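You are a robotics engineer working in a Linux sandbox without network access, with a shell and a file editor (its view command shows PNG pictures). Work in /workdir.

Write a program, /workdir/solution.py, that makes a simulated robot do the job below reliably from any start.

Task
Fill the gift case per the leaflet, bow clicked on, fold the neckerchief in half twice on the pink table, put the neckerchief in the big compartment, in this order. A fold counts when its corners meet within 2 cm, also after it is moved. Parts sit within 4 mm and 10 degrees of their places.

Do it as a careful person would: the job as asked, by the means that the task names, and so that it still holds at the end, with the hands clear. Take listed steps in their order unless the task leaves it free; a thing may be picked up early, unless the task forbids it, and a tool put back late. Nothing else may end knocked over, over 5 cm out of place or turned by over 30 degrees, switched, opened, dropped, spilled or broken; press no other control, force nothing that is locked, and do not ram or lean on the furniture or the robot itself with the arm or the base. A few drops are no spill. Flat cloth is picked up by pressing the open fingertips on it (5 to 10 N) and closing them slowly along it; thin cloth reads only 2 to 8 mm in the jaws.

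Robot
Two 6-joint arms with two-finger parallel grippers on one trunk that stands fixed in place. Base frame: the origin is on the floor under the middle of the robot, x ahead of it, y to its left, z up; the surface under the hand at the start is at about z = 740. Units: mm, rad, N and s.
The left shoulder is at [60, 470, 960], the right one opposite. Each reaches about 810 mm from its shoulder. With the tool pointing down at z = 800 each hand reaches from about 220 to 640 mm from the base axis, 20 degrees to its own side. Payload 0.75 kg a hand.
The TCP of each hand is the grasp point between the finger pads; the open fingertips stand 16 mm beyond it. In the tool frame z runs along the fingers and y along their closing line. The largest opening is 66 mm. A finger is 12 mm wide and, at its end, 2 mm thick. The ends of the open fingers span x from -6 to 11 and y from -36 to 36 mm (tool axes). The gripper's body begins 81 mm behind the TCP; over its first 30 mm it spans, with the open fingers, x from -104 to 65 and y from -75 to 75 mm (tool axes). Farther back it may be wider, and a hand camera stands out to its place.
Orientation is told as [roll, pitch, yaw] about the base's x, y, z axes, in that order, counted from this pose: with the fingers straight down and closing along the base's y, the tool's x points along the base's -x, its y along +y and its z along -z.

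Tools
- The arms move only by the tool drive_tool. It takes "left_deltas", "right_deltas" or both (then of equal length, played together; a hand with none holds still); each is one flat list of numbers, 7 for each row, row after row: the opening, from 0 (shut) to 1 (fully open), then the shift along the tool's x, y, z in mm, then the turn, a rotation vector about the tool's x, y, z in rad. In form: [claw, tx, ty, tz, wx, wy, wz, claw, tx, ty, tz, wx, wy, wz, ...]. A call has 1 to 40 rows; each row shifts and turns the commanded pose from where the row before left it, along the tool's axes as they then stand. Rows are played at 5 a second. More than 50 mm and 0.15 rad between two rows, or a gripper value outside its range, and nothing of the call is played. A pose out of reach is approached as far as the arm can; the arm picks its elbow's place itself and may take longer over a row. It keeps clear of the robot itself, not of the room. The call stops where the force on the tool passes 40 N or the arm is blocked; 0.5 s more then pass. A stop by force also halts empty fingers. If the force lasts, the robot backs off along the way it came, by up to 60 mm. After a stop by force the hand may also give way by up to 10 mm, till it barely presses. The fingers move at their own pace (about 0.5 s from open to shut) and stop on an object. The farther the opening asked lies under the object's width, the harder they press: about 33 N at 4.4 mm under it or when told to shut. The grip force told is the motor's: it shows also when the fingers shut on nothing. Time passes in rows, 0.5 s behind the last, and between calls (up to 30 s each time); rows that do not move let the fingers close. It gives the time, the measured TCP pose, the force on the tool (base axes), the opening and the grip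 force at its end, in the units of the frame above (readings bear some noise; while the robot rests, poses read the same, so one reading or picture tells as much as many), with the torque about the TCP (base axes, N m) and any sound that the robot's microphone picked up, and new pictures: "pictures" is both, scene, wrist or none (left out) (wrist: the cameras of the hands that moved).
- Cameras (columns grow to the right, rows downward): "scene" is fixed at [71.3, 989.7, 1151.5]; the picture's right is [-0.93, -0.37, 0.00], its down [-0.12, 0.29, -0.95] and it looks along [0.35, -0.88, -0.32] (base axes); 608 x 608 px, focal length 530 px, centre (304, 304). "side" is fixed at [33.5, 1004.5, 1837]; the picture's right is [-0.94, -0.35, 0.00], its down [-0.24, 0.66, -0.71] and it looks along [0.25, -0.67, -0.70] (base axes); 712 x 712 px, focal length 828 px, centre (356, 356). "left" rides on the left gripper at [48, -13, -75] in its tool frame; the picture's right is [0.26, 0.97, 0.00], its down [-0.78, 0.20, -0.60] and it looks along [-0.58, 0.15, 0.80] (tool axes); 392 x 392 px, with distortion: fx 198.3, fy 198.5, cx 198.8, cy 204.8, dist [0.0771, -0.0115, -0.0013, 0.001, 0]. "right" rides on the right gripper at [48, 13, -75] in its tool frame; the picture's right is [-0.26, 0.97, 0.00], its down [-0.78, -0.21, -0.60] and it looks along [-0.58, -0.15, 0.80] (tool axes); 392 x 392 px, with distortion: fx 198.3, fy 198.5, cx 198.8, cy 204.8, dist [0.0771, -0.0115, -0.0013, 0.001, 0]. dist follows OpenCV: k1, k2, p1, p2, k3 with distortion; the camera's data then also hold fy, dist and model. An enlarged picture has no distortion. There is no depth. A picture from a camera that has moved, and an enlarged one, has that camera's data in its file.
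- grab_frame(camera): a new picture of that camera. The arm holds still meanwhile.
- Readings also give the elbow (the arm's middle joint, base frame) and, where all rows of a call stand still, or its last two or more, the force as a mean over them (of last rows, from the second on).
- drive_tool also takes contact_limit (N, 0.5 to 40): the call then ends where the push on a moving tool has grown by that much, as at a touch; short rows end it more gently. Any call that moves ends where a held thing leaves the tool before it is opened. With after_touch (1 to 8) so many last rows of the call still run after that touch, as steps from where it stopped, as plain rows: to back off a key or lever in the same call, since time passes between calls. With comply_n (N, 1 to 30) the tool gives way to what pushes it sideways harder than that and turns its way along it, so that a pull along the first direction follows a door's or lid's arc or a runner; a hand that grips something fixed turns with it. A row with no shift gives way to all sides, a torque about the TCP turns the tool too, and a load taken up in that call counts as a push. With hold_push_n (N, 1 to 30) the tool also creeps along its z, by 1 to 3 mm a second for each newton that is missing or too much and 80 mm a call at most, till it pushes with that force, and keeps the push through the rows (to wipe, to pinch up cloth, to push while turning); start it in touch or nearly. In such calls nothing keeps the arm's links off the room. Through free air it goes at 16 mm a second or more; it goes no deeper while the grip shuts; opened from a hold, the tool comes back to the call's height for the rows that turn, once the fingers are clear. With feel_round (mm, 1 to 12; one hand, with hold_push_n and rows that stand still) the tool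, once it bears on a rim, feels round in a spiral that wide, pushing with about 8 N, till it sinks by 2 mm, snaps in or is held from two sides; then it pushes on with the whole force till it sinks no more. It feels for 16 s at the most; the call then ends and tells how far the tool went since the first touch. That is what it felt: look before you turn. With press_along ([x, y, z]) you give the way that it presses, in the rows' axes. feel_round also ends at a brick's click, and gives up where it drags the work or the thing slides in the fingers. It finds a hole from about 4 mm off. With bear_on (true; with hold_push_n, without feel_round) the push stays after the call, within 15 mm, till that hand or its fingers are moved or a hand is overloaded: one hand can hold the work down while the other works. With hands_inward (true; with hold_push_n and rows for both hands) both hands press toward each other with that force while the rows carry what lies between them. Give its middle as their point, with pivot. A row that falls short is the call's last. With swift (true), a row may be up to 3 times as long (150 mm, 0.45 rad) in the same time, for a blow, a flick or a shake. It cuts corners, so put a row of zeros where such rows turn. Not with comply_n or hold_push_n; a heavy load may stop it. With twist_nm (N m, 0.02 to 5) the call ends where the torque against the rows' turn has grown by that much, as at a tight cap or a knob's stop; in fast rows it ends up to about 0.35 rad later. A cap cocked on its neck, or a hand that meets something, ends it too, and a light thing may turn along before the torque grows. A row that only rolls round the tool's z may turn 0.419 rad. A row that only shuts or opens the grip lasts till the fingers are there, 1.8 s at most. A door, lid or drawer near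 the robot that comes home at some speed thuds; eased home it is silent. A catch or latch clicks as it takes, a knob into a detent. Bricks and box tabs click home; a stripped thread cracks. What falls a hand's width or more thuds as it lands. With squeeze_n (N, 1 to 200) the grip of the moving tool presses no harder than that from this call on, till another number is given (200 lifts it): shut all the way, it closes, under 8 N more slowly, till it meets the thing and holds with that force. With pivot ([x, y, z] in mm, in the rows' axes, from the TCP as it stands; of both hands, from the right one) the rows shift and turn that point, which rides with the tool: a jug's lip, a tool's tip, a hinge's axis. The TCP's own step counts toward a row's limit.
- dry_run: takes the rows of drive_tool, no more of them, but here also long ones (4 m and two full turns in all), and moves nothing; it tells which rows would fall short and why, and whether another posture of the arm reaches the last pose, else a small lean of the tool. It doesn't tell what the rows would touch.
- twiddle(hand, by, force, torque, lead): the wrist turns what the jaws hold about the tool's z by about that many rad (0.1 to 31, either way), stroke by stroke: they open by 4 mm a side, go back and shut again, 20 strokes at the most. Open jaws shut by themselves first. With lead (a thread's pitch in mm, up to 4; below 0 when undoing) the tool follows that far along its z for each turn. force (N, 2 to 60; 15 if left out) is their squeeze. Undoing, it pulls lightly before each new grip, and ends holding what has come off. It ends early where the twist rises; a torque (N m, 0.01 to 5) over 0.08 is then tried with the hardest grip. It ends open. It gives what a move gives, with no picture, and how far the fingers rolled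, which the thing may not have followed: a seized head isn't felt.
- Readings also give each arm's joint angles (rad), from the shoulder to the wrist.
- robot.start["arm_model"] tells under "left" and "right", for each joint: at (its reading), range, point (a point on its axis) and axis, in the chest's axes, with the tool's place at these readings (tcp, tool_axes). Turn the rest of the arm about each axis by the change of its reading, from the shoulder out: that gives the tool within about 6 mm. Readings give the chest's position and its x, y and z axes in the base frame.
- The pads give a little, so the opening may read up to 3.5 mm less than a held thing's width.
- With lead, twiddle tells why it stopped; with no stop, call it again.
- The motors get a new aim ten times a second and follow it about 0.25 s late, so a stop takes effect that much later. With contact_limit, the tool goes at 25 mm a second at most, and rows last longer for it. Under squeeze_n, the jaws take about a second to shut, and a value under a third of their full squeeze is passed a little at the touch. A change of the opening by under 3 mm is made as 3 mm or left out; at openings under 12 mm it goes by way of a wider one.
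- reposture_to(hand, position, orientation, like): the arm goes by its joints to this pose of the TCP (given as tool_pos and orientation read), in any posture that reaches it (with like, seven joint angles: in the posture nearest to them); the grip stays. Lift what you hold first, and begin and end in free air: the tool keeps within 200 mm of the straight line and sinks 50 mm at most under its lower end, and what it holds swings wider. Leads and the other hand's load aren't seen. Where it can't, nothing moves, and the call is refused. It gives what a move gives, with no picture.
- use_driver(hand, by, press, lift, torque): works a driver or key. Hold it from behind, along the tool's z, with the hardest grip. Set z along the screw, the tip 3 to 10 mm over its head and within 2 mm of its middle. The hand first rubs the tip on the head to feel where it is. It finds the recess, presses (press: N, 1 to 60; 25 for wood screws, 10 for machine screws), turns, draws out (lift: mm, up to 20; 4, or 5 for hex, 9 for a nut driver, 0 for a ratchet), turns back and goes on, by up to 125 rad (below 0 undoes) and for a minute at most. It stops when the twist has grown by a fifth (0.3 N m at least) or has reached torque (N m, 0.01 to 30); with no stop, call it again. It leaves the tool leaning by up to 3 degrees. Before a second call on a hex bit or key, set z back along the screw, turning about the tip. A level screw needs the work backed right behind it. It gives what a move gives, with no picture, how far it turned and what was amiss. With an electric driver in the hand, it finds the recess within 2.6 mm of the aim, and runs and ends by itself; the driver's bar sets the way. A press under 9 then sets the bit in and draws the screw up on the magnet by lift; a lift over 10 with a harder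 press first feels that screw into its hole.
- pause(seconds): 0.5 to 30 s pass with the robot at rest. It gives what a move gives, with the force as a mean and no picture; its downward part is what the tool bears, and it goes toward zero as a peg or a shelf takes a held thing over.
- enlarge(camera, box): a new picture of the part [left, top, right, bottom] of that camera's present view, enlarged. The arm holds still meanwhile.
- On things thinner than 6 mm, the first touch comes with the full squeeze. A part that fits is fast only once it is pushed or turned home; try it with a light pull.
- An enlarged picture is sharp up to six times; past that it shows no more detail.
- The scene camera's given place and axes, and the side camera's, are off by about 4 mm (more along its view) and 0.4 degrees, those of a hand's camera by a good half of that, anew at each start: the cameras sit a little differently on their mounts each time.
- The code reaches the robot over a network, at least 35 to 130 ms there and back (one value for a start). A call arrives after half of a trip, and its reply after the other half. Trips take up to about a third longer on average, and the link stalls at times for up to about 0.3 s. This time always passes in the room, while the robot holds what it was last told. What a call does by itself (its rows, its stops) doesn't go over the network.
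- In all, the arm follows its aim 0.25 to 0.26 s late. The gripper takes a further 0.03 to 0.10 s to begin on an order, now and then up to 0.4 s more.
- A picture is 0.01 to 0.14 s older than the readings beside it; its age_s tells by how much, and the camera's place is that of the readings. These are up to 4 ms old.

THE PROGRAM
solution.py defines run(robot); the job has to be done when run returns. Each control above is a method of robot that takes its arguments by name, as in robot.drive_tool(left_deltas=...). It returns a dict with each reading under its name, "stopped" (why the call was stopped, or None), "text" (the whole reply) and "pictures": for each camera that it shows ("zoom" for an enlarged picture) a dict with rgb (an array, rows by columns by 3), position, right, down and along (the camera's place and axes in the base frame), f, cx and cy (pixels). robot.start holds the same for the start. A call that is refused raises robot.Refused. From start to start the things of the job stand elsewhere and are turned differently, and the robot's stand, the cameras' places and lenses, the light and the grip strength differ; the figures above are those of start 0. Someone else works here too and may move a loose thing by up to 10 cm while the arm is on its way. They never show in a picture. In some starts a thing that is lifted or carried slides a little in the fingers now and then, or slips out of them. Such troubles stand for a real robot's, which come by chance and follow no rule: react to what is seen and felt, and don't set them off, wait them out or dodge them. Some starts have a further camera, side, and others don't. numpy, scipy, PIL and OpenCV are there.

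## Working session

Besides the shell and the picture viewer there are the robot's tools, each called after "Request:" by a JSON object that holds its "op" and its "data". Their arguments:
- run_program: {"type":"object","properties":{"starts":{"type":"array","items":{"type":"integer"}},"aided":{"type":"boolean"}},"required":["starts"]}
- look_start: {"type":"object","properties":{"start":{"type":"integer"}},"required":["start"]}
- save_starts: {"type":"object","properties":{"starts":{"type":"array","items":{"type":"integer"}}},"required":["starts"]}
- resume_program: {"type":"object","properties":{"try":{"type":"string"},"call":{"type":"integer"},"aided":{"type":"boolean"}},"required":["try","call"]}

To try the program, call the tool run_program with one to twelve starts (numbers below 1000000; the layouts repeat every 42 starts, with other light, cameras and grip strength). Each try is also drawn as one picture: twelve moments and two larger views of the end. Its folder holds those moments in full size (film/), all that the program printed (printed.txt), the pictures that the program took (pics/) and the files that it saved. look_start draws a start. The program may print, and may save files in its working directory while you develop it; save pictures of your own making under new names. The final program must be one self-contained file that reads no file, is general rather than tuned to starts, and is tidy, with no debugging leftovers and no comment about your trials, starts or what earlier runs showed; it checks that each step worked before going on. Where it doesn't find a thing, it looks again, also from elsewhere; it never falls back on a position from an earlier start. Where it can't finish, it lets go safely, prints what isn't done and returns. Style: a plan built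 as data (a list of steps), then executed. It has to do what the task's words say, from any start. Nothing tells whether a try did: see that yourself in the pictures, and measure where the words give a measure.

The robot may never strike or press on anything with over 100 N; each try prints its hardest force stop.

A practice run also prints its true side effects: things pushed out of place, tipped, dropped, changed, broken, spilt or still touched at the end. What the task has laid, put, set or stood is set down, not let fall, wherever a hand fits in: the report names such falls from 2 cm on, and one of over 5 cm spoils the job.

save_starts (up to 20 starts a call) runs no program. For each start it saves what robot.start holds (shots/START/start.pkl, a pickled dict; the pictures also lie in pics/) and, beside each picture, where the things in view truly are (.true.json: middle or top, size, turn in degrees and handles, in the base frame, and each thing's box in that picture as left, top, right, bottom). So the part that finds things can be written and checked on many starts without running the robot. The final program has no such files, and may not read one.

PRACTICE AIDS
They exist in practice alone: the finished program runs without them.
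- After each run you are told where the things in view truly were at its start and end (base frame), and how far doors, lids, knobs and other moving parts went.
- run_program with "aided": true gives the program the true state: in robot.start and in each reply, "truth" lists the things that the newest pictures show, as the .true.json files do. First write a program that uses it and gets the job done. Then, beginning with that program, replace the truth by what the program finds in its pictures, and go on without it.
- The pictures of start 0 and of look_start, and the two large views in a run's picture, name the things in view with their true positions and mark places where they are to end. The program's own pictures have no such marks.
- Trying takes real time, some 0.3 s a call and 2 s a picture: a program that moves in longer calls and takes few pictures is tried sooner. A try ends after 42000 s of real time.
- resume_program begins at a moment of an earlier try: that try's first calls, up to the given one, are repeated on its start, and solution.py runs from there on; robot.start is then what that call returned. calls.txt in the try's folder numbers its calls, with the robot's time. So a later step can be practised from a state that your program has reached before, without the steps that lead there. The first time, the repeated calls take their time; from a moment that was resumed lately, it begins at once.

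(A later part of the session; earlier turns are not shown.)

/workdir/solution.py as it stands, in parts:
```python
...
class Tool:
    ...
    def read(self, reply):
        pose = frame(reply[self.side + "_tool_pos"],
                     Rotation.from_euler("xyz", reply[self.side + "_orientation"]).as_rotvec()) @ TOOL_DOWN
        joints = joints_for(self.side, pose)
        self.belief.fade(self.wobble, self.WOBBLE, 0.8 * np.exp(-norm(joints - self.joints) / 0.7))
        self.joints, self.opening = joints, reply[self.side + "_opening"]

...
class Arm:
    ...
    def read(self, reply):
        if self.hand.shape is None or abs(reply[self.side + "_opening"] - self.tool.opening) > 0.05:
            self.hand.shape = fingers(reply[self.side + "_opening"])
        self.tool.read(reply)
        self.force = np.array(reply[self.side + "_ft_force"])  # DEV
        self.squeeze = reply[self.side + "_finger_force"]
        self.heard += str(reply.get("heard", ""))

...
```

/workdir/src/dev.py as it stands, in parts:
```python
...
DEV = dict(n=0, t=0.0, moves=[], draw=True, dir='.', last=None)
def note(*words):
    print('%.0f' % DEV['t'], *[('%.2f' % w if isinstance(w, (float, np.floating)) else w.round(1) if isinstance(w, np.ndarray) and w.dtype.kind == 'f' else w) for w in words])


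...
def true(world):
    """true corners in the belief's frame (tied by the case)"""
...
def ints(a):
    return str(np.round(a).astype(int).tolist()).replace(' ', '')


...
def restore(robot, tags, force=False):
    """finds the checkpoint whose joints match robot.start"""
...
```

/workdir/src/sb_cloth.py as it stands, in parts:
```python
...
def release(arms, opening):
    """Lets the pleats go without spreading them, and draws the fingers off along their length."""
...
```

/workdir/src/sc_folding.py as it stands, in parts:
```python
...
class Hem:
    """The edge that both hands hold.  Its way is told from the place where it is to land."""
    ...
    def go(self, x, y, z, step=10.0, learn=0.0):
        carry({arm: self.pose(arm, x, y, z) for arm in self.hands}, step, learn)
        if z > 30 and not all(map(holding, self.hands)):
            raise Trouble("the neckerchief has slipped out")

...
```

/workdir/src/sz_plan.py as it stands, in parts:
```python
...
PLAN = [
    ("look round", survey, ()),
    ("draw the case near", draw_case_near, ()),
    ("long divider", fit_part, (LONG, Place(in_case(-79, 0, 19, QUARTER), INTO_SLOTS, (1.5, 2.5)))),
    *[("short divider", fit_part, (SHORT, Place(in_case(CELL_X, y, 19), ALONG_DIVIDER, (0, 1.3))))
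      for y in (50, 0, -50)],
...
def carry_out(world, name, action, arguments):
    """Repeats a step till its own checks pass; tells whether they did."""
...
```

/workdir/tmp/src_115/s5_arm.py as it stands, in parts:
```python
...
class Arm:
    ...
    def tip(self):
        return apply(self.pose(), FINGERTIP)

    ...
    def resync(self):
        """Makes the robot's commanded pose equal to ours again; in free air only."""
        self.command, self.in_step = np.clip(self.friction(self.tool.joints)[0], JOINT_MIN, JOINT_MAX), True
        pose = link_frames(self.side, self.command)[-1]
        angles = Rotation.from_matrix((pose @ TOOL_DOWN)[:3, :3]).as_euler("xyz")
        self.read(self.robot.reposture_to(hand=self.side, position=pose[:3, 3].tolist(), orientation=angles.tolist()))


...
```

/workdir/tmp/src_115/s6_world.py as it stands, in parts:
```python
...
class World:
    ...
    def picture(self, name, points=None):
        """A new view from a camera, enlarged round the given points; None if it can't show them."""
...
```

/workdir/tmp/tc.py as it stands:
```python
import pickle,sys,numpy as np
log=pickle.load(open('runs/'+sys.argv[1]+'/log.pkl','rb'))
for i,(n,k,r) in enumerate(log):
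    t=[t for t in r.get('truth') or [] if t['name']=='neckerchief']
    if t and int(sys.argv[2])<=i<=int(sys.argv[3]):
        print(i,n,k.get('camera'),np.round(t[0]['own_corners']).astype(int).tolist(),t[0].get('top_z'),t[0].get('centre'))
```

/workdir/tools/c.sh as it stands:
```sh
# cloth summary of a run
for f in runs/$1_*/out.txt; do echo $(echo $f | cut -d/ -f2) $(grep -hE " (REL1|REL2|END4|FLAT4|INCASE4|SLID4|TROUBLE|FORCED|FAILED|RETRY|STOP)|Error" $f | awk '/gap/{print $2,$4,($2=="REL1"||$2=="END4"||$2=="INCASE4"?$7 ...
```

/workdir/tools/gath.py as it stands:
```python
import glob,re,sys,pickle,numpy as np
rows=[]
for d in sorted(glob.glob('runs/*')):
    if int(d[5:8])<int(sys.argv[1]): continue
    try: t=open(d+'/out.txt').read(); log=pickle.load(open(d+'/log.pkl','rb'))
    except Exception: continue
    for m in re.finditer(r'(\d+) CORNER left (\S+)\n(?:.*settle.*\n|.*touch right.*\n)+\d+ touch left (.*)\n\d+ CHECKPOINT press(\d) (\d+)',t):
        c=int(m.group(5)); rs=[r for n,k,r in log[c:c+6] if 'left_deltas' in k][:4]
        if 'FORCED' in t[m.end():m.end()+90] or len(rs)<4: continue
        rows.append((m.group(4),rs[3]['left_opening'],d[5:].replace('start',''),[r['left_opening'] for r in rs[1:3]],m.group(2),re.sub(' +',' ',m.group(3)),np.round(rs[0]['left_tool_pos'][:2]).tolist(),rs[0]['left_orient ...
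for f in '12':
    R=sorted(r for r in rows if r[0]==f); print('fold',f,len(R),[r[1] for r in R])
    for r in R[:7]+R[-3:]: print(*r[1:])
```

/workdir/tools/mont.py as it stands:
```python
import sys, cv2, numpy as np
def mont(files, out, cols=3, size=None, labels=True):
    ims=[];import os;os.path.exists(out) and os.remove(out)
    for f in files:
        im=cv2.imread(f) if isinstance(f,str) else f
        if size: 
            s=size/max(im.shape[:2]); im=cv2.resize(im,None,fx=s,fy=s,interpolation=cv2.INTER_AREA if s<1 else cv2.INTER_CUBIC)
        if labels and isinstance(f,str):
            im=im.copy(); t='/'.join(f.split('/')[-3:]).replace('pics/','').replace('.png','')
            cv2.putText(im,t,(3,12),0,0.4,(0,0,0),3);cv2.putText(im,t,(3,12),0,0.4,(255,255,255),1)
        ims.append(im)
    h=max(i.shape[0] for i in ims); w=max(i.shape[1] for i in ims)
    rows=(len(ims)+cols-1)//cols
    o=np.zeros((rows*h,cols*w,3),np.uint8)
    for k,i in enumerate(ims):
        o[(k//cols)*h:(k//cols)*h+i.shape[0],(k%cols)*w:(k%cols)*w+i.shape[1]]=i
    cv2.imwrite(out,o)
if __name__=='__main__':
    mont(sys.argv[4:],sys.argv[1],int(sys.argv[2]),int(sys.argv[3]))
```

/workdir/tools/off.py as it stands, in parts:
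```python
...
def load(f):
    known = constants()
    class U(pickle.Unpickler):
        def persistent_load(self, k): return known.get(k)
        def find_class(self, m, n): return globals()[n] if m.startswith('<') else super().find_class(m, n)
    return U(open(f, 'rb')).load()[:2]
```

Request:
{"op": "run_program", "data": {"starts": [89,97,103,104,106,110], "aided": true}}

```text
start 89: the program ran to its end; ended at 844 s after 600 calls; force stops 0; side effects: none; picture: runs/128_start89/film.png
truly, at the start (base frame, mm): long divider middle [415.0, 202.0, 765.0], turned 0.0 degrees; short divider middle [285.0, 333.0, 765.0], turned -90.0 degrees; short divider middle [285.0, 297.0, 765.0], turned -90.0 degrees; short divider middle [285.0, 261.0, 765.0], turned -90.0 degrees; greeting card middle [285.0, 369.0, 767.0], turned 0.0 degrees; soap box middle [672.0, 214.0, 779.0], turned 159.0 degrees; rose water bottle middle [521.0, 252.0, 785.0], turned 88.0 degrees; amber oil bottle middle [565.0, 422.0, 785.0], turned -13.0 degrees; incense box middle [579.0, 353.0, 779.0], turned 22.0 degrees; red bow middle [337.0, 464.0, 752.0], turned 40.0 degrees; neckerchief middle [432.0, -327.0, 740.0], its own corners [[268.0, -151.0, 740.0], [256.0, -491.0, 740.0], [596.0, -503.0, 740.0], [608.0, -163.0, 740.0]], 100% lying open; pink table top [580.0, -70.0, 740.0], turned -90.0 degrees; big compartment top [447.0, 45.0, 746.0], turned -90.0 degrees; gift case middle [415.0, 45.0, 765.0], turned -90.0 degrees; gift case leaflet middle [714.0, -75.0, 873.0], turned -93.0 degrees
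truly, at the end (base frame, mm): long divider middle [317.0, 65.0, 765.0], turned -90.0 degrees; short divider middle [287.0, 15.0, 765.0], turned -89.0 degrees; short divider middle [287.0, 64.0, 765.0], turned -89.0 degrees; short divider middle [287.0, 114.0, 765.0], turned -89.0 degrees; greeting card middle [535.0, 7.0, 799.0], turned 90.0 degrees; soap box middle [287.0, 140.0, 785.0], turned -180.0 degrees; rose water bottle middle [287.0, 89.0, 791.0], turned 31.0 degrees; amber oil bottle middle [288.0, 38.0, 791.0], turned -90.0 degrees; incense box middle [288.0, -12.0, 785.0], turned -90.0 degrees; red bow middle [534.0, 66.0, 788.0], turned 91.0 degrees; neckerchief middle [412.0, 58.0, 749.0], its own corners [[362.0, -13.0, 747.0], [349.0, -16.0, 746.0], [353.0, -19.0, 749.0], [356.0, -16.0, 746.0]], 21% lying open; pink table top [580.0, -70.0, 740.0], turned -90.0 degrees; big compartment top [427.0, 65.0, 746.0], turned -90.0 degrees; gift case middle [395.0, 65.0, 765.0], turned -90.0 degrees; gift case leaflet middle [714.0, -75.0, 873.0], turned -93.0 degrees

start 97: the program ran to its end; ended at 799 s after 581 calls; force stops 0; side effects: none; picture: runs/128_start97/film.png
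truly, at the start (base frame, mm): long divider middle [415.0, 402.0, 765.0], turned 0.0 degrees; short divider middle [285.0, 533.0, 765.0], turned -90.0 degrees; short divider middle [285.0, 497.0, 765.0], turned -90.0 degrees; short divider middle [285.0, 461.0, 765.0], turned -90.0 degrees; greeting card middle [285.0, 569.0, 767.0], turned 0.0 degrees; soap box middle [598.0, 546.0, 779.0], turned -62.0 degrees; rose water bottle middle [697.0, 503.0, 785.0], turned 34.0 degrees; amber oil bottle middle [260.0, 632.0, 785.0], turned 33.0 degrees; incense box middle [504.0, 476.0, 779.0], turned -95.0 degrees; red bow middle [374.0, 537.0, 752.0], turned -26.0 degrees; neckerchief middle [421.0, -114.0, 740.0], its own corners [[224.0, 24.0, 740.0], [283.0, -311.0, 740.0], [618.0, -252.0, 740.0], [559.0, 83.0, 740.0]], 100% lying open; pink table top [580.0, 130.0, 740.0], turned -90.0 degrees; big compartment top [447.0, 245.0, 746.0], turned -90.0 degrees; gift case middle [415.0, 245.0, 765.0], turned -90.0 degrees
truly, at the end (base frame, mm): long divider middle [335.0, 246.0, 765.0], turned -90.0 degrees; short divider middle [305.0, 196.0, 765.0], turned -90.0 degrees; short divider middle [306.0, 245.0, 765.0], turned -90.0 degrees; short divider middle [305.0, 296.0, 765.0], turned -90.0 degrees; greeting card middle [552.0, 186.0, 799.0], turned -90.0 degrees; soap box middle [304.0, 321.0, 785.0], turned -90.0 degrees; rose water bottle middle [304.0, 271.0, 791.0], turned -56.0 degrees; amber oil bottle middle [306.0, 220.0, 791.0], turned -59.0 degrees; incense box middle [305.0, 170.0, 785.0], turned -179.0 degrees; red bow middle [552.0, 246.0, 788.0], turned -135.0 degrees; neckerchief middle [433.0, 242.0, 749.0], its own corners [[371.0, 173.0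, 746.0], [371.0, 169.0, 751.0], [367.0, 171.0, 752.0], [370.0, 175.0, 746.0]], 20% lying open; pink table top [580.0, 130.0, 740.0], turned -90.0 degrees; big compartment top [445.0, 246.0, 746.0], turned -90.0 degrees; gift case middle [413.0, 246.0, 765.0], turned -90.0 degrees; gift case leaflet middle [780.0, 177.0, 873.0], turned -103.0 degrees; card clip middle [370.0, -910.0, 765.0], turned -90.0 degrees

start 103: the program ran to its end; ended at 910 s after 652 calls; force stops 0; side effects: none; picture: runs/128_start103/film.png
truly, at the start (base frame, mm): long divider middle [701.0, 384.0, 759.0], turned -32.0 degrees; short divider middle [285.0, 333.0, 765.0], turned -90.0 degrees; short divider middle [285.0, 297.0, 765.0], turned -90.0 degrees; short divider middle [285.0, 261.0, 765.0], turned -90.0 degrees; greeting card middle [285.0, 369.0, 767.0], turned 0.0 degrees; soap box middle [492.0, 258.0, 779.0], turned 45.0 degrees; rose water bottle middle [439.0, 463.0, 785.0], turned -157.0 degrees; amber oil bottle middle [607.0, 260.0, 785.0], turned -116.0 degrees; incense box middle [372.0, 492.0, 779.0], turned -172.0 degrees; red bow middle [512.0, 401.0, 752.0], turned -109.0 degrees; neckerchief middle [397.0, -314.0, 740.0], its own corners [[220.0, -152.0, 740.0], [235.0, -491.0, 740.0], [574.0, -476.0, 740.0], [559.0, -137.0, 740.0]], 100% lying open; pink table top [580.0, -70.0, 740.0], turned -90.0 degrees; big compartment top [447.0, 45.0, 746.0], turned -90.0 degrees; gift case middle [415.0, 45.0, 765.0], turned -90.0 degrees
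truly, at the end (base frame, mm): long divider middle [319.0, 64.0, 765.0], turned 90.0 degrees; short divider middle [289.0, 14.0, 765.0], turned -90.0 degrees; short divider middle [289.0, 65.0, 765.0], turned -90.0 degrees; short divider middle [290.0, 114.0, 765.0], turned -90.0 degrees; greeting card middle [536.0, 6.0, 799.0], turned 90.0 degrees; soap box middle [290.0, 138.0, 785.0], turned 1.0 degrees; rose water bottle middle [288.0, 89.0, 791.0], turned 127.0 degrees; amber oil bottle middle [290.0, 38.0, 791.0], turned -147.0 degrees; incense box middle [290.0, -12.0, 785.0], turned 92.0 degrees; red bow middle [536.0, 65.0, 788.0], turned -135.0 degrees; neckerchief middle [417.0, 62.0, 750.0], its own corners [[355.0, -6.0, 747.0], [357.0, -12.0, 748.0], [357.0, -10.0, 750.0], [359.0, -7.0, 746.0]], 20% lying open; pink table top [580.0, -70.0, 740.0], turned -90.0 degrees; big compartment top [429.0, 65.0, 746.0], turned -90.0 degrees; gift case middle [397.0, 65.0, 765.0], turned -90.0 degrees

start 104: the program ran to its end; ended at 784 s after 581 calls; force stops 0; side effects: none; picture: runs/128_start104/film.png
truly, at the start (base frame, mm): long divider middle [415.0, 202.0, 765.0], turned 0.0 degrees; short divider middle [285.0, 333.0, 765.0], turned -90.0 degrees; short divider middle [285.0, 297.0, 765.0], turned -90.0 degrees; short divider middle [285.0, 261.0, 765.0], turned -90.0 degrees; greeting card middle [285.0, 369.0, 767.0], turned 0.0 degrees; soap box middle [561.0, 194.0, 779.0], turned -171.0 degrees; rose water bottle middle [462.0, 304.0, 785.0], turned 156.0 degrees; amber oil bottle middle [530.0, 323.0, 785.0], turned -127.0 degrees; incense box middle [375.0, 356.0, 779.0], turned 113.0 degrees; red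 bow middle [551.0, 477.0, 752.0], turned 33.0 degrees; neckerchief middle [440.0, -288.0, 740.0], its own corners [[225.0, -181.0, 740.0], [333.0, -503.0, 740.0], [655.0, -395.0, 740.0], [547.0, -73.0, 740.0]], 100% lying open; pink table top [580.0, -70.0, 740.0], turned -90.0 degrees; big compartment top [447.0, 45.0, 746.0], turned -90.0 degrees; gift case middle [415.0, 45.0, 765.0], turned -90.0 degrees; gift case leaflet middle [766.0, 148.0, 873.0], turned -79.0 degrees
truly, at the end (base frame, mm): long divider middle [316.0, 67.0, 765.0], turned -90.0 degrees; short divider middle [287.0, 16.0, 765.0], turned -90.0 degrees; short divider middle [287.0, 67.0, 765.0], turned -89.0 degrees; short divider middle [286.0, 117.0, 765.0], turned -90.0 degrees; greeting card middle [534.0, 9.0, 799.0], turned 90.0 degrees; soap box middle [286.0, 143.0, 785.0], turned 90.0 degrees; rose water bottle middle [286.0, 90.0, 791.0], turned 127.0 degrees; amber oil bottle middle [287.0, 41.0, 791.0], turned 169.0 degrees; incense box middle [287.0, -8.0, 785.0], turned 0.0 degrees; red bow middle [534.0, 68.0, 788.0], turned 1.0 degrees; neckerchief middle [421.0, 68.0, 750.0], its own corners [[368.0, -6.0, 750.0], [373.0, -16.0, 747.0], [369.0, -9.0, 751.0], [367.0, -6.0, 746.0]], 20% lying open; pink table top [580.0, -70.0, 740.0], turned -90.0 degrees; big compartment top [427.0, 68.0, 746.0], turned -90.0 degrees; gift case middle [395.0, 68.0, 765.0], turned -90.0 degrees; gift case leaflet middle [766.0, 148.0, 873.0], turned -79.0 degrees

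start 106: the program ran to its end; ended at 816 s after 589 calls; force stops 0; side effects: none; picture: runs/128_start106/film.png
truly, at the start (base frame, mm): long divider middle [415.0, 202.0, 765.0], turned 0.0 degrees; short divider middle [285.0, 333.0, 765.0], turned -90.0 degrees; short divider middle [285.0, 297.0, 765.0], turned -90.0 degrees; short divider middle [285.0, 261.0, 765.0], turned -90.0 degrees; greeting card middle [285.0, 369.0, 767.0], turned 0.0 degrees; soap box middle [602.0, 103.0, 779.0], turned 173.0 degrees; rose water bottle middle [471.0, 330.0, 785.0], turned -171.0 degrees; amber oil bottle middle [723.0, 257.0, 785.0], turned 48.0 degrees; incense box middle [383.0, 275.0, 779.0], turned -15.0 degrees; red bow middle [586.0, 363.0, 752.0], turned -71.0 degrees; neckerchief middle [386.0, -344.0, 740.0], its own corners [[219.0, -171.0, 740.0], [213.0, -511.0, 740.0], [553.0, -517.0, 740.0], [559.0, -177.0, 740.0]], 100% lying open; pink table top [580.0, -70.0, 740.0], turned -90.0 degrees; big compartment top [447.0, 45.0, 746.0], turned -90.0 degrees; gift case middle [415.0, 45.0, 765.0], turned -90.0 degrees
truly, at the end (base frame, mm): long divider middle [316.0, 65.0, 765.0], turned -90.0 degrees; short divider middle [287.0, 14.0, 765.0], turned -89.0 degrees; short divider middle [286.0, 64.0, 765.0], turned -90.0 degrees; short divider middle [286.0, 114.0, 765.0], turned -90.0 degrees; greeting card middle [534.0, 5.0, 799.0], turned 90.0 degrees; soap box middle [287.0, 138.0, 785.0], turned -90.0 degrees; rose water bottle middle [286.0, 89.0, 791.0], turned 114.0 degrees; amber oil bottle middle [285.0, 39.0, 791.0], turned -60.0 degrees; incense box middle [287.0, -11.0, 785.0], turned -90.0 degrees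; red bow middle [533.0, 66.0, 788.0], turned -89.0 degrees; neckerchief middle [415.0, 57.0, 750.0], its own corners [[362.0, -17.0, 750.0], [356.0, -17.0, 754.0], [350.0, -8.0, 755.0], [359.0, -16.0, 746.0]], 21% lying open; pink table top [580.0, -70.0, 740.0], turned -90.0 degrees; big compartment top [426.0, 65.0, 746.0], turned -90.0 degrees; gift case middle [394.0, 65.0, 765.0], turned -90.0 degrees

start 110: the program ran to its end; ended at 788 s after 575 calls; force stops 0; side effects: none; picture: runs/128_start110/film.png
truly, at the start (base frame, mm): long divider middle [415.0, 202.0, 765.0], turned 0.0 degrees; short divider middle [285.0, 333.0, 765.0], turned -90.0 degrees; short divider middle [285.0, 297.0, 765.0], turned -90.0 degrees; short divider middle [285.0, 261.0, 765.0], turned -90.0 degrees; greeting card middle [285.0, 369.0, 767.0], turned 0.0 degrees; soap box middle [487.0, 357.0, 779.0], turned -92.0 degrees; rose water bottle middle [421.0, 292.0, 785.0], turned -76.0 degrees; amber oil bottle middle [359.0, 388.0, 785.0], turned -124.0 degrees; incense box middle [532.0, 261.0, 779.0], turned 137.0 degrees; red bow middle [610.0, 222.0, 752.0], turned 19.0 degrees; neckerchief middle [417.0, -299.0, 740.0], its own corners [[243.0, -133.0, 740.0], [251.0, -473.0, 740.0], [591.0, -465.0, 740.0], [583.0, -125.0, 740.0]], 100% lying open; pink table top [580.0, -70.0, 740.0], turned -90.0 degrees; big compartment top [447.0, 45.0, 746.0], turned -90.0 degrees; gift case middle [415.0, 45.0, 765.0], turned -90.0 degrees
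truly, at the end (base frame, mm): long divider middle [317.0, 66.0, 765.0], turned -90.0 degrees; short divider middle [288.0, 15.0, 765.0], turned -90.0 degrees; short divider middle [288.0, 65.0, 765.0], turned -90.0 degrees; short divider middle [288.0, 115.0, 765.0], turned -90.0 degrees; greeting card middle [535.0, 6.0, 799.0], turned 90.0 degrees; soap box middle [288.0, 140.0, 785.0], turned -180.0 degrees; rose water bottle middle [289.0, 90.0, 791.0], turned -126.0 degrees; amber oil bottle middle [288.0, 39.0, 791.0], turned 173.0 degrees; incense box middle [289.0, -10.0, 785.0], turned 91.0 degrees; red bow middle [535.0, 66.0, 788.0], turned 0.0 degrees; neckerchief middle [420.0, 61.0, 750.0], its own corners [[397.0, -9.0, 757.0], [350.0, -6.0, 746.0], [357.0, -8.0, 747.0], [355.0, -11.0, 746.0]], 20% lying open; pink table top [580.0, -70.0, 740.0], turned -90.0 degrees; big compartment top [428.0, 66.0, 746.0], turned -90.0 degrees; gift case middle [396.0, 66.0, 765.0], turned -90.0 degrees
```

```bash
cd /workdir; sh tools/c.sh 128
```

```text
128_start103 STOP ['stopped in row 7 (left hand): the held thing left th; TROUBLE the arm was stopped; RETRY red bow; RETRY red bow; RETRY red bow; REL1 14 [[-4,-2,3],[0,9,10]] REL2 20 END4 7 [[-2,-3,1],[3,-1,1],[-3,-3,3]] FLAT4 7 INCASE4 6 [[-1,-4,1],[5,-2,2],[3,-2,4]] 0.20
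128_start104 REL1 11 [[-4,-6,8],[-10,5,1]] REL2 18 END4 12 [[-2,3,4],[7,8,1],[-4,1,3]] FLAT4 14 INCASE4 12 [[0,1,4],[10,6,1],[3,2,5]] 0.20
128_start106 RETRY red bow; REL1 9 [[0,-4,8],[0,5,2]] REL2 17 END4 17 [[2,6,4],[3,1,7],[-9,-7,8]] FLAT4 18 INCASE4 16 [[1,3,4],[1,-3,8],[-8,-9,9]] 0.21
128_start110 REL1 49 [[-48,-1,12],[3,7,6]] REL2 47 END4 53 [[-3,46,7],[-8,-5,0],[-14,-6,6]] FLAT4 53 INCASE4 48 [[-2,42,11],[-5,-5,0],[-3,2,1]] 0.20
128_start89 RETRY long divider; RETRY red bow; REL1 11 [[-5,-4,3],[4,8,6]] REL2 14 END4 14 [[-4,7,2],[-6,-6,0],[-4,-4,4]] FLAT4 13 INCASE4 13 [[-3,6,1],[0,-7,0],[3,-3,3]] 0.21
128_start97 RETRY short divider; REL1 10 [[-5,-3,7],[0,9,5]] REL2 17 END4 9 [[3,5,0],[4,2,5],[0,-2,6]] FLAT4 9 INCASE4 8 [[2,1,0],[6,1,5],[4,-3,6]] 0.20
```

```bash
cd /workdir && awk '/STEP first fold/{n++} /STEP swing/{exit} n>=1' runs/128_start110/out.txt | grep -v -E "settle|candid|SEEN|AT" | cut -c1-220 | head -50; a=$(grep "CHECKPOINT press1" runs/128_start110/out.txt | cut -d' ' -f4); python3 tmp/tc.py 128_start110 $a $((a+36)) | grep drive; python3 - <<E
import pickle,os
log=pickle.load(open('/workdir/runs/128_start110/log.pkl','rb'))
for i in range($a,$a+36):
    n,k,r=log[i]
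    if n=='drive_tool': print(i,r['left_opening'],r['left_tool_pos'],end='; ')
fs=sorted(f[:-4] for f in os.listdir('runs/128_start110/pics') if f.endswith('png'))
print([f for f in fs if $a+25<int(f[:3])<$a+90])
E
```

```text
430 STEP first fold
430 CHECKPOINT step12 367
434 PLACE [ 286.  -147.4]
442 STAGE [-38.1  20.9] -11.22
449 touch right [-0.6  0.2  1.1] [1.3 0.7 4.3] [-1.2  0.  11.8]
457 STAGE [-4.3 -4.2] 1.58
462 CORNER right [[-1,0,0]]
470 CORNER left [[0,-2,0]]
475 touch right [ 1.3 -0.3  0.2] [-10.3  -3.    2.6] [ 0.8  1.4 20.5]
480 touch left [ 0.3 -0.7  0.5] [-2.8 -2.1 -6. ] [ 1.5 -2.6 12.6]
480 CHECKPOINT press1 397
483 SHUT [(2.0, 2.3), (1.6, 4.9)]
487 UPr1 [[-1,-15,7]]
487 TEST ['r', 'l'] [(1.6, 14.0), (1.3, 13.2)]
487 HELD1 [[-1,-14,7]] [[0,11,6]]
508 CHECKPOINT over1 426
520 REL1 gap 49 xy 48 [[-48,-1,12],[3,7,6]] [-4,-8] 20 0.48
532 OUTLINE [ 422.  -254.2] 97.75 [333.8 147.8] [152.9 340.2]
532 CHECKPOINT fold1 436
397 drive_tool None [[282, -152, 740], [365, -479, 740], [694, -397, 740], [611, -67, 740]] 740.0 [488.0, -273.0, 740.0]
398 drive_tool None [[288, -155, 743], [376, -473, 748], [674, -395, 740], [581, -68, 740]] 756.0 [466.0, -277.0, 741.0]
399 drive_tool None [[288, -155, 742], [376, -473, 748], [673, -397, 740], [582, -69, 740]] 756.0 [466.0, -277.0, 741.0]
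400 drive_tool None [[301, -157, 776], [378, -470, 773], [671, -401, 740], [585, -72, 740]] 776.0 [466.0, -279.0, 744.0]
403 drive_tool None [[301, -154, 799], [378, -473, 794], [660, -405, 740], [575, -76, 740]] 799.0 [459.0, -282.0, 750.0]
405 drive_tool None [[291, -116, 866], [370, -438, 864], [594, -404, 740], [540, -69, 740]] 868.0 [419.0, -261.0, 775.0]
407 drive_tool None [[290, -113, 954], [371, -437, 951], [522, -403, 740], [441, -73, 740]] 954.0 [375.0, -264.0, 826.0]
413 drive_tool None [[268, -120, 923], [348, -441, 917], [519, -404, 740], [440, -73, 740]] 923.0 [358.0, -267.0, 803.0]
418 drive_tool None [[262, -120, 911], [346, -442, 912], [520, -404, 740], [437, -74, 740]] 912.0 [356.0, -269.0, 799.0]
419 drive_tool None [[328, -104, 881], [409, -427, 879], [520, -404, 740], [437, -74, 740]] 881.0 [378.0, -264.0, 783.0]
420 drive_tool None [[377, -95, 846], [459, -417, 844], [521, -404, 740], [437, -74, 740]] 846.0 [401.0, -259.0, 767.0]
425 drive_tool None [[413, -90, 800], [496, -409, 799], [522, -406, 740], [439, -77, 740]] 800.0 [412.0, -259.0, 751.0]
426 drive_tool None [[429, -88, 773], [510, -407, 770], [520, -410, 740], [458, -75, 740]] 773.0 [422.0, -255.0, 744.0]
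427 drive_tool None [[431, -86, 753], [513, -405, 750], [520, -410, 740], [473, -75, 740]] 759.0 [427.0, -252.0, 742.0]
428 drive_tool None [[426, -87, 741], [518, -405, 748], [520, -410, 740], [473, -74, 740]] 758.0 [427.0, -252.0, 742.0]
429 drive_tool None [[427, -87, 752], [521, -403, 746], [520, -410, 740], [473, -74, 740]] 760.0 [428.0, -251.0, 742.0]
430 drive_tool None [[427, -87, 752], [521, -403, 746], [520, -410, 740], [473, -74, 740]] 760.0 [428.0, -251.0, 742.0]
432 drive_tool None [[427, -87, 752], [521, -403, 746], [520, -410, 740], [473, -74, 740]] 760.0 [428.0, -251.0, 742.0]
433 drive_tool None [[427, -87, 752], [521, -403, 746], [520, -410, 740], [473, -74, 740]] 760.0 [428.0, -251.0, 742.0]
397 34.4 [294.6, -167.8, 761.1]; 398 1.6 [287.3, -168.6, 761.0]; 399 1.4 [287.3, -168.7, 761.0]; 400 1.3 [302.8, -166.4, 787.3]; 403 1.3 [302.6, -163.4, 809.9]; 405 1.1 [292.9, -126.7, 878.2]; 407 1.1 [293.3, -124.2, 967.0]; 413 1.1 [270.0, -129.9, 934.9]; 418 1.1 [264.9, -131.2, 923.7]; 419 1.1 [330.9, -114.8, 893.2]; 420 1.1 [379.9, -105.6, 857.8]; 425 1.1 [415.1, -100.0, 810.7]; 426 1.1 [429.8, -98.5, 784.1]; 427 1.1 [432.7, -97.0, 765.0]; 428 6.3 [432.6, -96.1, 762.2]; 429 6.3 [429.6, -84.9, 783.4]; 430 6.3 [417.5, -44.3, 855.4]; 432 6.3 [312.4, 592.1, 974.0]; ['424_left', '425_side', '437_side', '438_side', '440_side', '442_side', '444_side', '445_right', '446_left', '447_side', '448_side', '450_right', '451_left', '452_side', '453_side', '458_right', '459_left', '460_side', '461_side', '468_side', '472_right', '474_right']
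```

```bash
cd /workdir && python3 - <<'E'
import cv2,numpy as np
def row(d,fs):
    out=[]
    for f in fs:
        im=cv2.imread(f'runs/{d}/pics/{f}.png'); out.append(cv2.resize(im[40:200,130:290],None,fx=3,fy=3,interpolation=cv2.INTER_CUBIC))
    return np.hstack(out)
cv2.imwrite('tmp/m.png',np.vstack([row('128_start110',['446_left','451_left','459_left']),row('125_start97',['453_left','458_left','464_left'])]))
E
python3 tools/gath.py 116 | cut -c1-200 | head -9
```

```text
fold 1 17 [1.2, 1.3, 1.5, 1.6, 1.6, 1.6, 1.6, 1.6, 1.6, 1.7, 1.7, 1.7, 1.7, 1.7, 1.8, 1.8, 1.8]
1.2 125_97 [1.8, 1.6] [[1,-1,0]] [-1.6 2.3 1. ] [ -0.6 9. -10.2] [ 0.6 -3.1 15.2] [298.0, -154.0] -0.428 0.165 -2.0 12.1
1.3 128_110 [1.6, 1.4] [[0,-2,0]] [ 0.3 -0.7 0.5] [-2.8 -2.1 -6. ] [ 1.5 -2.6 12.6] [295.0, -168.0] -0.482 0.161 -0.1 8.3
1.5 125_100 [1.5, 1.8] [[1,1,0]] [-0. -0.5 0.6] [ 1.4 -9. -2.4] [ 0.4 -1.2 11.9] [287.0, -176.0] -0.52 0.162 1.3 8.6
1.6 116_1 [1.8, 1.8] [[0,-3,0]] [-0.1 -2.5 0.5] [ 1.5 -12.8 1.6] [ 0.4 4. 13.7] [287.0, -170.0] -0.482 0.159 2.3 5.3
1.6 116_63 [1.6, 1.6] [[0,-1,0]] [0.5 0.4 0.1] [-6.5 -0.6 -5.3] [ 0.8 0.4 11.8] [293.0, -161.0] -0.445 0.154 0.4 8.7
1.6 125_92 [1.9, 1.6] [[0,0,0]] [0.4 0.6 0. ] [-1.7 -2.2 3.2] [ 0.5 -1.1 12.4] [298.0, -163.0] -0.48 0.162 -0.1 7.9
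1.6 128_103 [1.9, 1.6] [[0,-1,0]] [ 0.3 -1.8 0.8] [ 2.1 -2.6 -2.3] [-3.3 6.9 15. ] [296.0, -165.0] -0.462 0.165 -1.0 9.2
1.8 116_17 [1.8, 1.8] [[-1,-2,0]] [ 0.6 -0.6 0.2] [-0.5 -7.5 2. ] [ 0.9 -2.8 16.5] [263.0, -168.0] -0.447 0.152 -0.2 5.6
```

View /workdir/tmp/m.png

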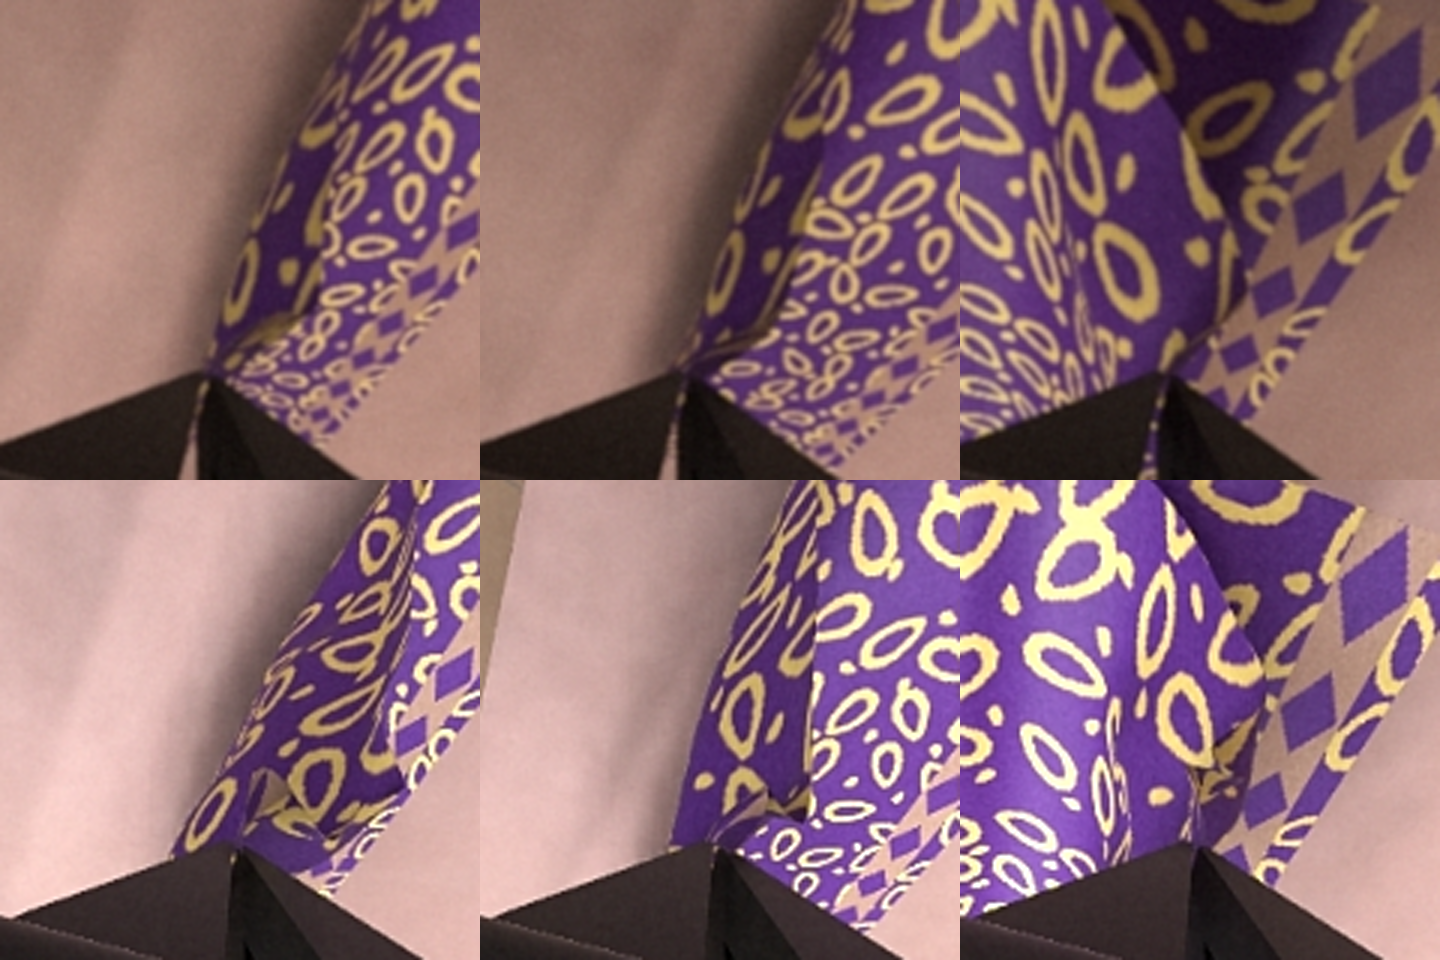

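```bash
cd /workdir && python3 - <<'E'
import glob,re,collections
R=collections.OrderedDict()
for d in sorted(glob.glob('runs/*')):
    if int(d[5:8])<60: continue
    try: t=open(d+'/out.txt').read(); s=open(d+'/solution.py').read()
    except Exception: continue
    if 'RESTORED' in t or 'STEP first fold' not in t: continue
    t=t.split('STEP first fold')[1].split('STEP')[0]
    f=re.findall(r'Fold\(1, [^)]*\)',s)
    T=re.findall(r"TEST \['r', 'l'\] \[\(([\d.]+), \S+ \(([\d.]+)",t); G=re.findall(r'REL1 gap (\d+)',t)
    R.setdefault((d[5:8],f[-1] if f else ''),[]).append('%s:%s%s>%s'%(d[14:],'M'*len(re.findall('no hold|AGAIN',t)),'/'.join(b for a,b in T),','.join(G)))
for k,v in R.items(): print(*k,*v)
E
grep -n "FINGER_POINTS =\|FINGERTIP =" -A3 src/s[12]*.py | head -20; grep -n "def hand_at" -A6 src/s1*.py
```

```text
060 Fold(1, 34, {"left": 21, "right": 17}, (-9, -4) 1:> 15:> 19:> 20:> 22:> 7:>
062 Fold(1, 34, {"left": 21, "right": 17}, (-9, -4) 1:>11 15:>13 19:>10 20:>15 22:>18 7:>21
063 Fold(1, 34, {"left": 21, "right": 17}, (-9, -4) 11:>22 21:>7 22:>13 23:>12 26:>10 3:>12
064 Fold(1, 34, {"left": 21, "right": 17}, (-9, -3) 0:>10 13:>18 21:>9 49:>12 5:>26 53:>12
066 Fold(1, 34, {"left": 21, "right": 17}, (-9, -4) 17:> 18:>17 25:>15 31:>11 5:> 9:>11
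068 Fold(1, 34, {"left": 21, "right": 17}, (-9, -4) 17:>16 18:>15 47:>14 5:>10 51:>15 9:>8
069 Fold(1, 34, {"left": 21, "right": 17}, (-9, -4) 17:>7 2:>8 4:>11 47:>8 51:> 9:>10
070 Fold(1, 34, {"left": 21, "right": 17}, (-9, -4) 12:>13 14:>7 17:>16 2:>6 6:>18 8:>16
080 Fold(1, 34, {"left": 21, "right": 17}, (-9, -4) 11:>14 15:>17 16:>13 19:>11 3:>12 7:>9
081 Fold(1, 34, {"left": 21, "right": 17}, (-9, -4) 20:>11 21:>14 22:>6 23:>14 24:>7 26:>9
087 Fold(1, 34, {"left": 21, "right": 17}, (-9, -4) 11:>6 27:>54 28:>7 29:>8 30:>12 31:>11
099 Fold(1, 34, {"left": 21, "right": 17}, (-9, -4) 0:>11 1:>44 11:>45 16:> 27:>23 29:>24
100 Fold(1, 34, {"left": 21, "right": 17}, (-9, -4) 0:>11 1:>13 11:>10 16:>7 27:>16 29:>17
105 Fold(1, 34, {"left": 21, "right": 17}, (-9, -4) 46:1.5>10 56:1.5>12 58:1.8>8 63:1.0>15 67:1.8>18
109 Fold(1, 34, {"left": 21, "right": 17}, (-9, -4) 17:MM1.8>10 18:MMMM> 2:MM1.8>16 25:1.2>13 6:1.7>13 9:1.7>7
116 Fold(1, 34, {"left": 23, "right": 17}, (-9, -4) 1:1.6>22 17:1.8>8 18:1.7>8 25:1.7>16 6:1.7>14 63:1.6>12
125 Fold(1, 34, {"left": 23, "right": 17}, (-9, -4) 100:1.5>10 86:1.8>16 92:1.6>10 96:1.8>13 97:1.2>49
128 Fold(1, 34, {"left": 23, "right": 17}, (-9, -4) 103:1.6>14 104:1.6>11 106:1.7>9 110:1.3>49 89:1.7>11 97:1.6>10
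src/s1_geometry.py:24:FINGERTIP = np.array([4.5, 0.0, 16.0])
src/s1_geometry.py-25-FULL_OPENING = 66.0
src/s1_geometry.py-26-
src/s1_geometry.py-27-SHOULDERS = {"left": np.array([60.0, 470.0, 960.0]), "right": np.array([60.0, -470.0, 960.0])}
```

```bash
cd /workdir && sed -n 1,130p src/s6_world.py | grep -n "def picture" -A22 | head -50; cat > tmp/step.py <<'E'
def zoom(world, tag, p, r=55):
    for cam in world.fixed_cameras:
        v = world.picture(cam, np.array([p + r * np.array(s) for s in itertools.product((-.6, .6), repeat=3)]))
        if v: DEV['k'] = DEV.get('k', 0) + 1; cv2.imwrite('z%02d_%s.jpg' % (DEV['k'], tag), np.clip(v.rgb[..., ::-1], 0, 255).astype(np.uint8))
def main(robot):
    DEV.update(draw=False, checkpoints=False, shots=False)
    world, pinches = restore(robot, '128_start110/cp_press1', True)
    left = world.arms['left']
    for a in world.arms.values(): a.grip = 0; a.resync()
    zoom(world, 'up', left.tip() - (0, 0, 15))
    hem = Hem(world, PLAN[12][2][0], {p.arm: p for p in pinches})
    hem.go(0, 0, 50); hem.go(-25, 0, 5)
    zoom(world, 'down', left.tip()); p = left.tip()
    release(hem.hands, 34)
    zoom(world, 'rel', p); note('TRUE', ints(true(world)))
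    globals()['TRIES'] = 2
    carry_out(world, *PLAN[12])
E
sh tools/b.sh < tmp/step.py
```

```text
78:    def picture(self, name, points=None):
79-        """A new view from a camera, enlarged round the given points; None if it can't show them."""
80-        camera, whole = self.cameras[name], self.first_views[name]
81-        if points is None:
82-            return self.develop(name, self.robot.grab_frame(camera=name)["pictures"][name])
83-        pixels = whole.project(apply(whole.pose @ inv(camera.pose()), points))
84-        if not whole.shows(pixels).any():
85-            return None
86-        pixels = np.clip(pixels, 0, whole.size)
87-        width = int(np.clip(np.ptp(pixels, axis=0).max() * 1.1 + 16, whole.size[0] / 6, whole.size.min()))
88-        corner = np.clip((pixels.min(0) + pixels.max(0) - width) / 2, 0, whole.size - width).astype(int)
89-        reply = self.robot.enlarge(camera=name, box=[*corner.tolist(), *(corner + width).tolist()])
90-        return self.develop(name, reply["pictures"]["zoom"])
91-
92:    def pictures(self, arm, points=None):
93-        views = [self.picture(name, points) for name in self.fixed_cameras + [arm.side]]
94-        return [view for view in views if view]
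95-
96-    def fit(self, views, node, need=0.5):
97-        return fit(views, node, self.scene(node), self.dice, need)
98-
99-    def choose(self, node, views, guesses, enough=np.inf):
100-        """Keeps the best confirmed of the guesses (bonus, pose or None for the present one, spread)."""
101-        before = best = (UNSEEN + 0.08, self.belief.mean, self.belief.cov, node.parent, node.anchor)
102-        for bonus, pose, spread in guesses:
103-            self.belief.mean, self.belief.cov = before[1].copy(), before[2].copy()
104-            node.parent, node.anchor = before[3:]
105-            if pose is None:
106-                node.loosen(spread)
107-            else:
108-                node.put(None, pose, spread)
109-            share = self.fit(views, node, 0)
110-            note("candidate", node.name, node.pose()[:3, 3], bonus, share)  # DEV
111-            if share > UNSEEN and bonus + share > best[0]:
112-                best = (bonus + share, self.belief.mean, self.belief.cov, node.parent, node.anchor)
113-            if best[0] > enough:
114-                break
```

Request:
{"op": "resume_program", "data": {"try": "128_start110", "call": 405, "aided": true}}

```text
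start 110: the program ran to its end; ended at 571 s after 53 calls; force stops 0; side effects: none; picture: runs/129_start110/film.png
truly, at the start (base frame, mm): long divider middle [415.0, 202.0, 765.0], turned 0.0 degrees; short divider middle [285.0, 333.0, 765.0], turned -90.0 degrees; short divider middle [285.0, 297.0, 765.0], turned -90.0 degrees; short divider middle [285.0, 261.0, 765.0], turned -90.0 degrees; greeting card middle [285.0, 369.0, 767.0], turned 0.0 degrees; soap box middle [487.0, 357.0, 779.0], turned -92.0 degrees; rose water bottle middle [421.0, 292.0, 785.0], turned -76.0 degrees; amber oil bottle middle [359.0, 388.0, 785.0], turned -124.0 degrees; incense box middle [532.0, 261.0, 779.0], turned 137.0 degrees; red bow middle [610.0, 222.0, 752.0], turned 19.0 degrees; neckerchief middle [417.0, -299.0, 740.0], its own corners [[243.0, -133.0, 740.0], [251.0, -473.0, 740.0], [591.0, -465.0, 740.0], [583.0, -125.0, 740.0]], 100% lying open; pink table top [580.0, -70.0, 740.0], turned -90.0 degrees; big compartment top [447.0, 45.0, 746.0], turned -90.0 degrees; gift case middle [415.0, 45.0, 765.0], turned -90.0 degrees
truly, at the end (base frame, mm): long divider middle [317.0, 66.0, 765.0], turned -90.0 degrees; short divider middle [288.0, 15.0, 765.0], turned -90.0 degrees; short divider middle [288.0, 65.0, 765.0], turned -90.0 degrees; short divider middle [288.0, 115.0, 765.0], turned -90.0 degrees; greeting card middle [535.0, 6.0, 799.0], turned 90.0 degrees; soap box middle [288.0, 140.0, 785.0], turned -180.0 degrees; rose water bottle middle [289.0, 90.0, 791.0], turned -126.0 degrees; amber oil bottle middle [288.0, 39.0, 791.0], turned 173.0 degrees; incense box middle [289.0, -10.0, 785.0], turned 91.0 degrees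; red bow middle [535.0, 66.0, 788.0], turned 0.0 degrees; neckerchief middle [495.0, -270.0, 742.0], its own corners [[381.0, -132.0, 750.0], [436.0, -457.0, 744.0], [691.0, -396.0, 740.0], [607.0, -66.0, 740.0]], 84% lying open; pink table top [580.0, -70.0, 740.0], turned -90.0 degrees; big compartment top [428.0, 66.0, 746.0], turned -90.0 degrees
```

```bash
cd /workdir && grep -E "GO|TEST|REL|Error|TROUBLE|Trouble|TRUE|CORNER|OUTL" runs/129*/out.txt; python3 tools/mont.py tmp/m.png 3 480 runs/129*/z0[135]*.jpg runs/129*/z0[246]*.jpg
```

```text
504 TRUE [[272,-161,750],[369,-476,744],[613,-385,740],[489,-68,740]]
558 TROUBLE a corner of the neckerchief is not to be seen
571 TROUBLE a corner of the neckerchief is not to be seen
```

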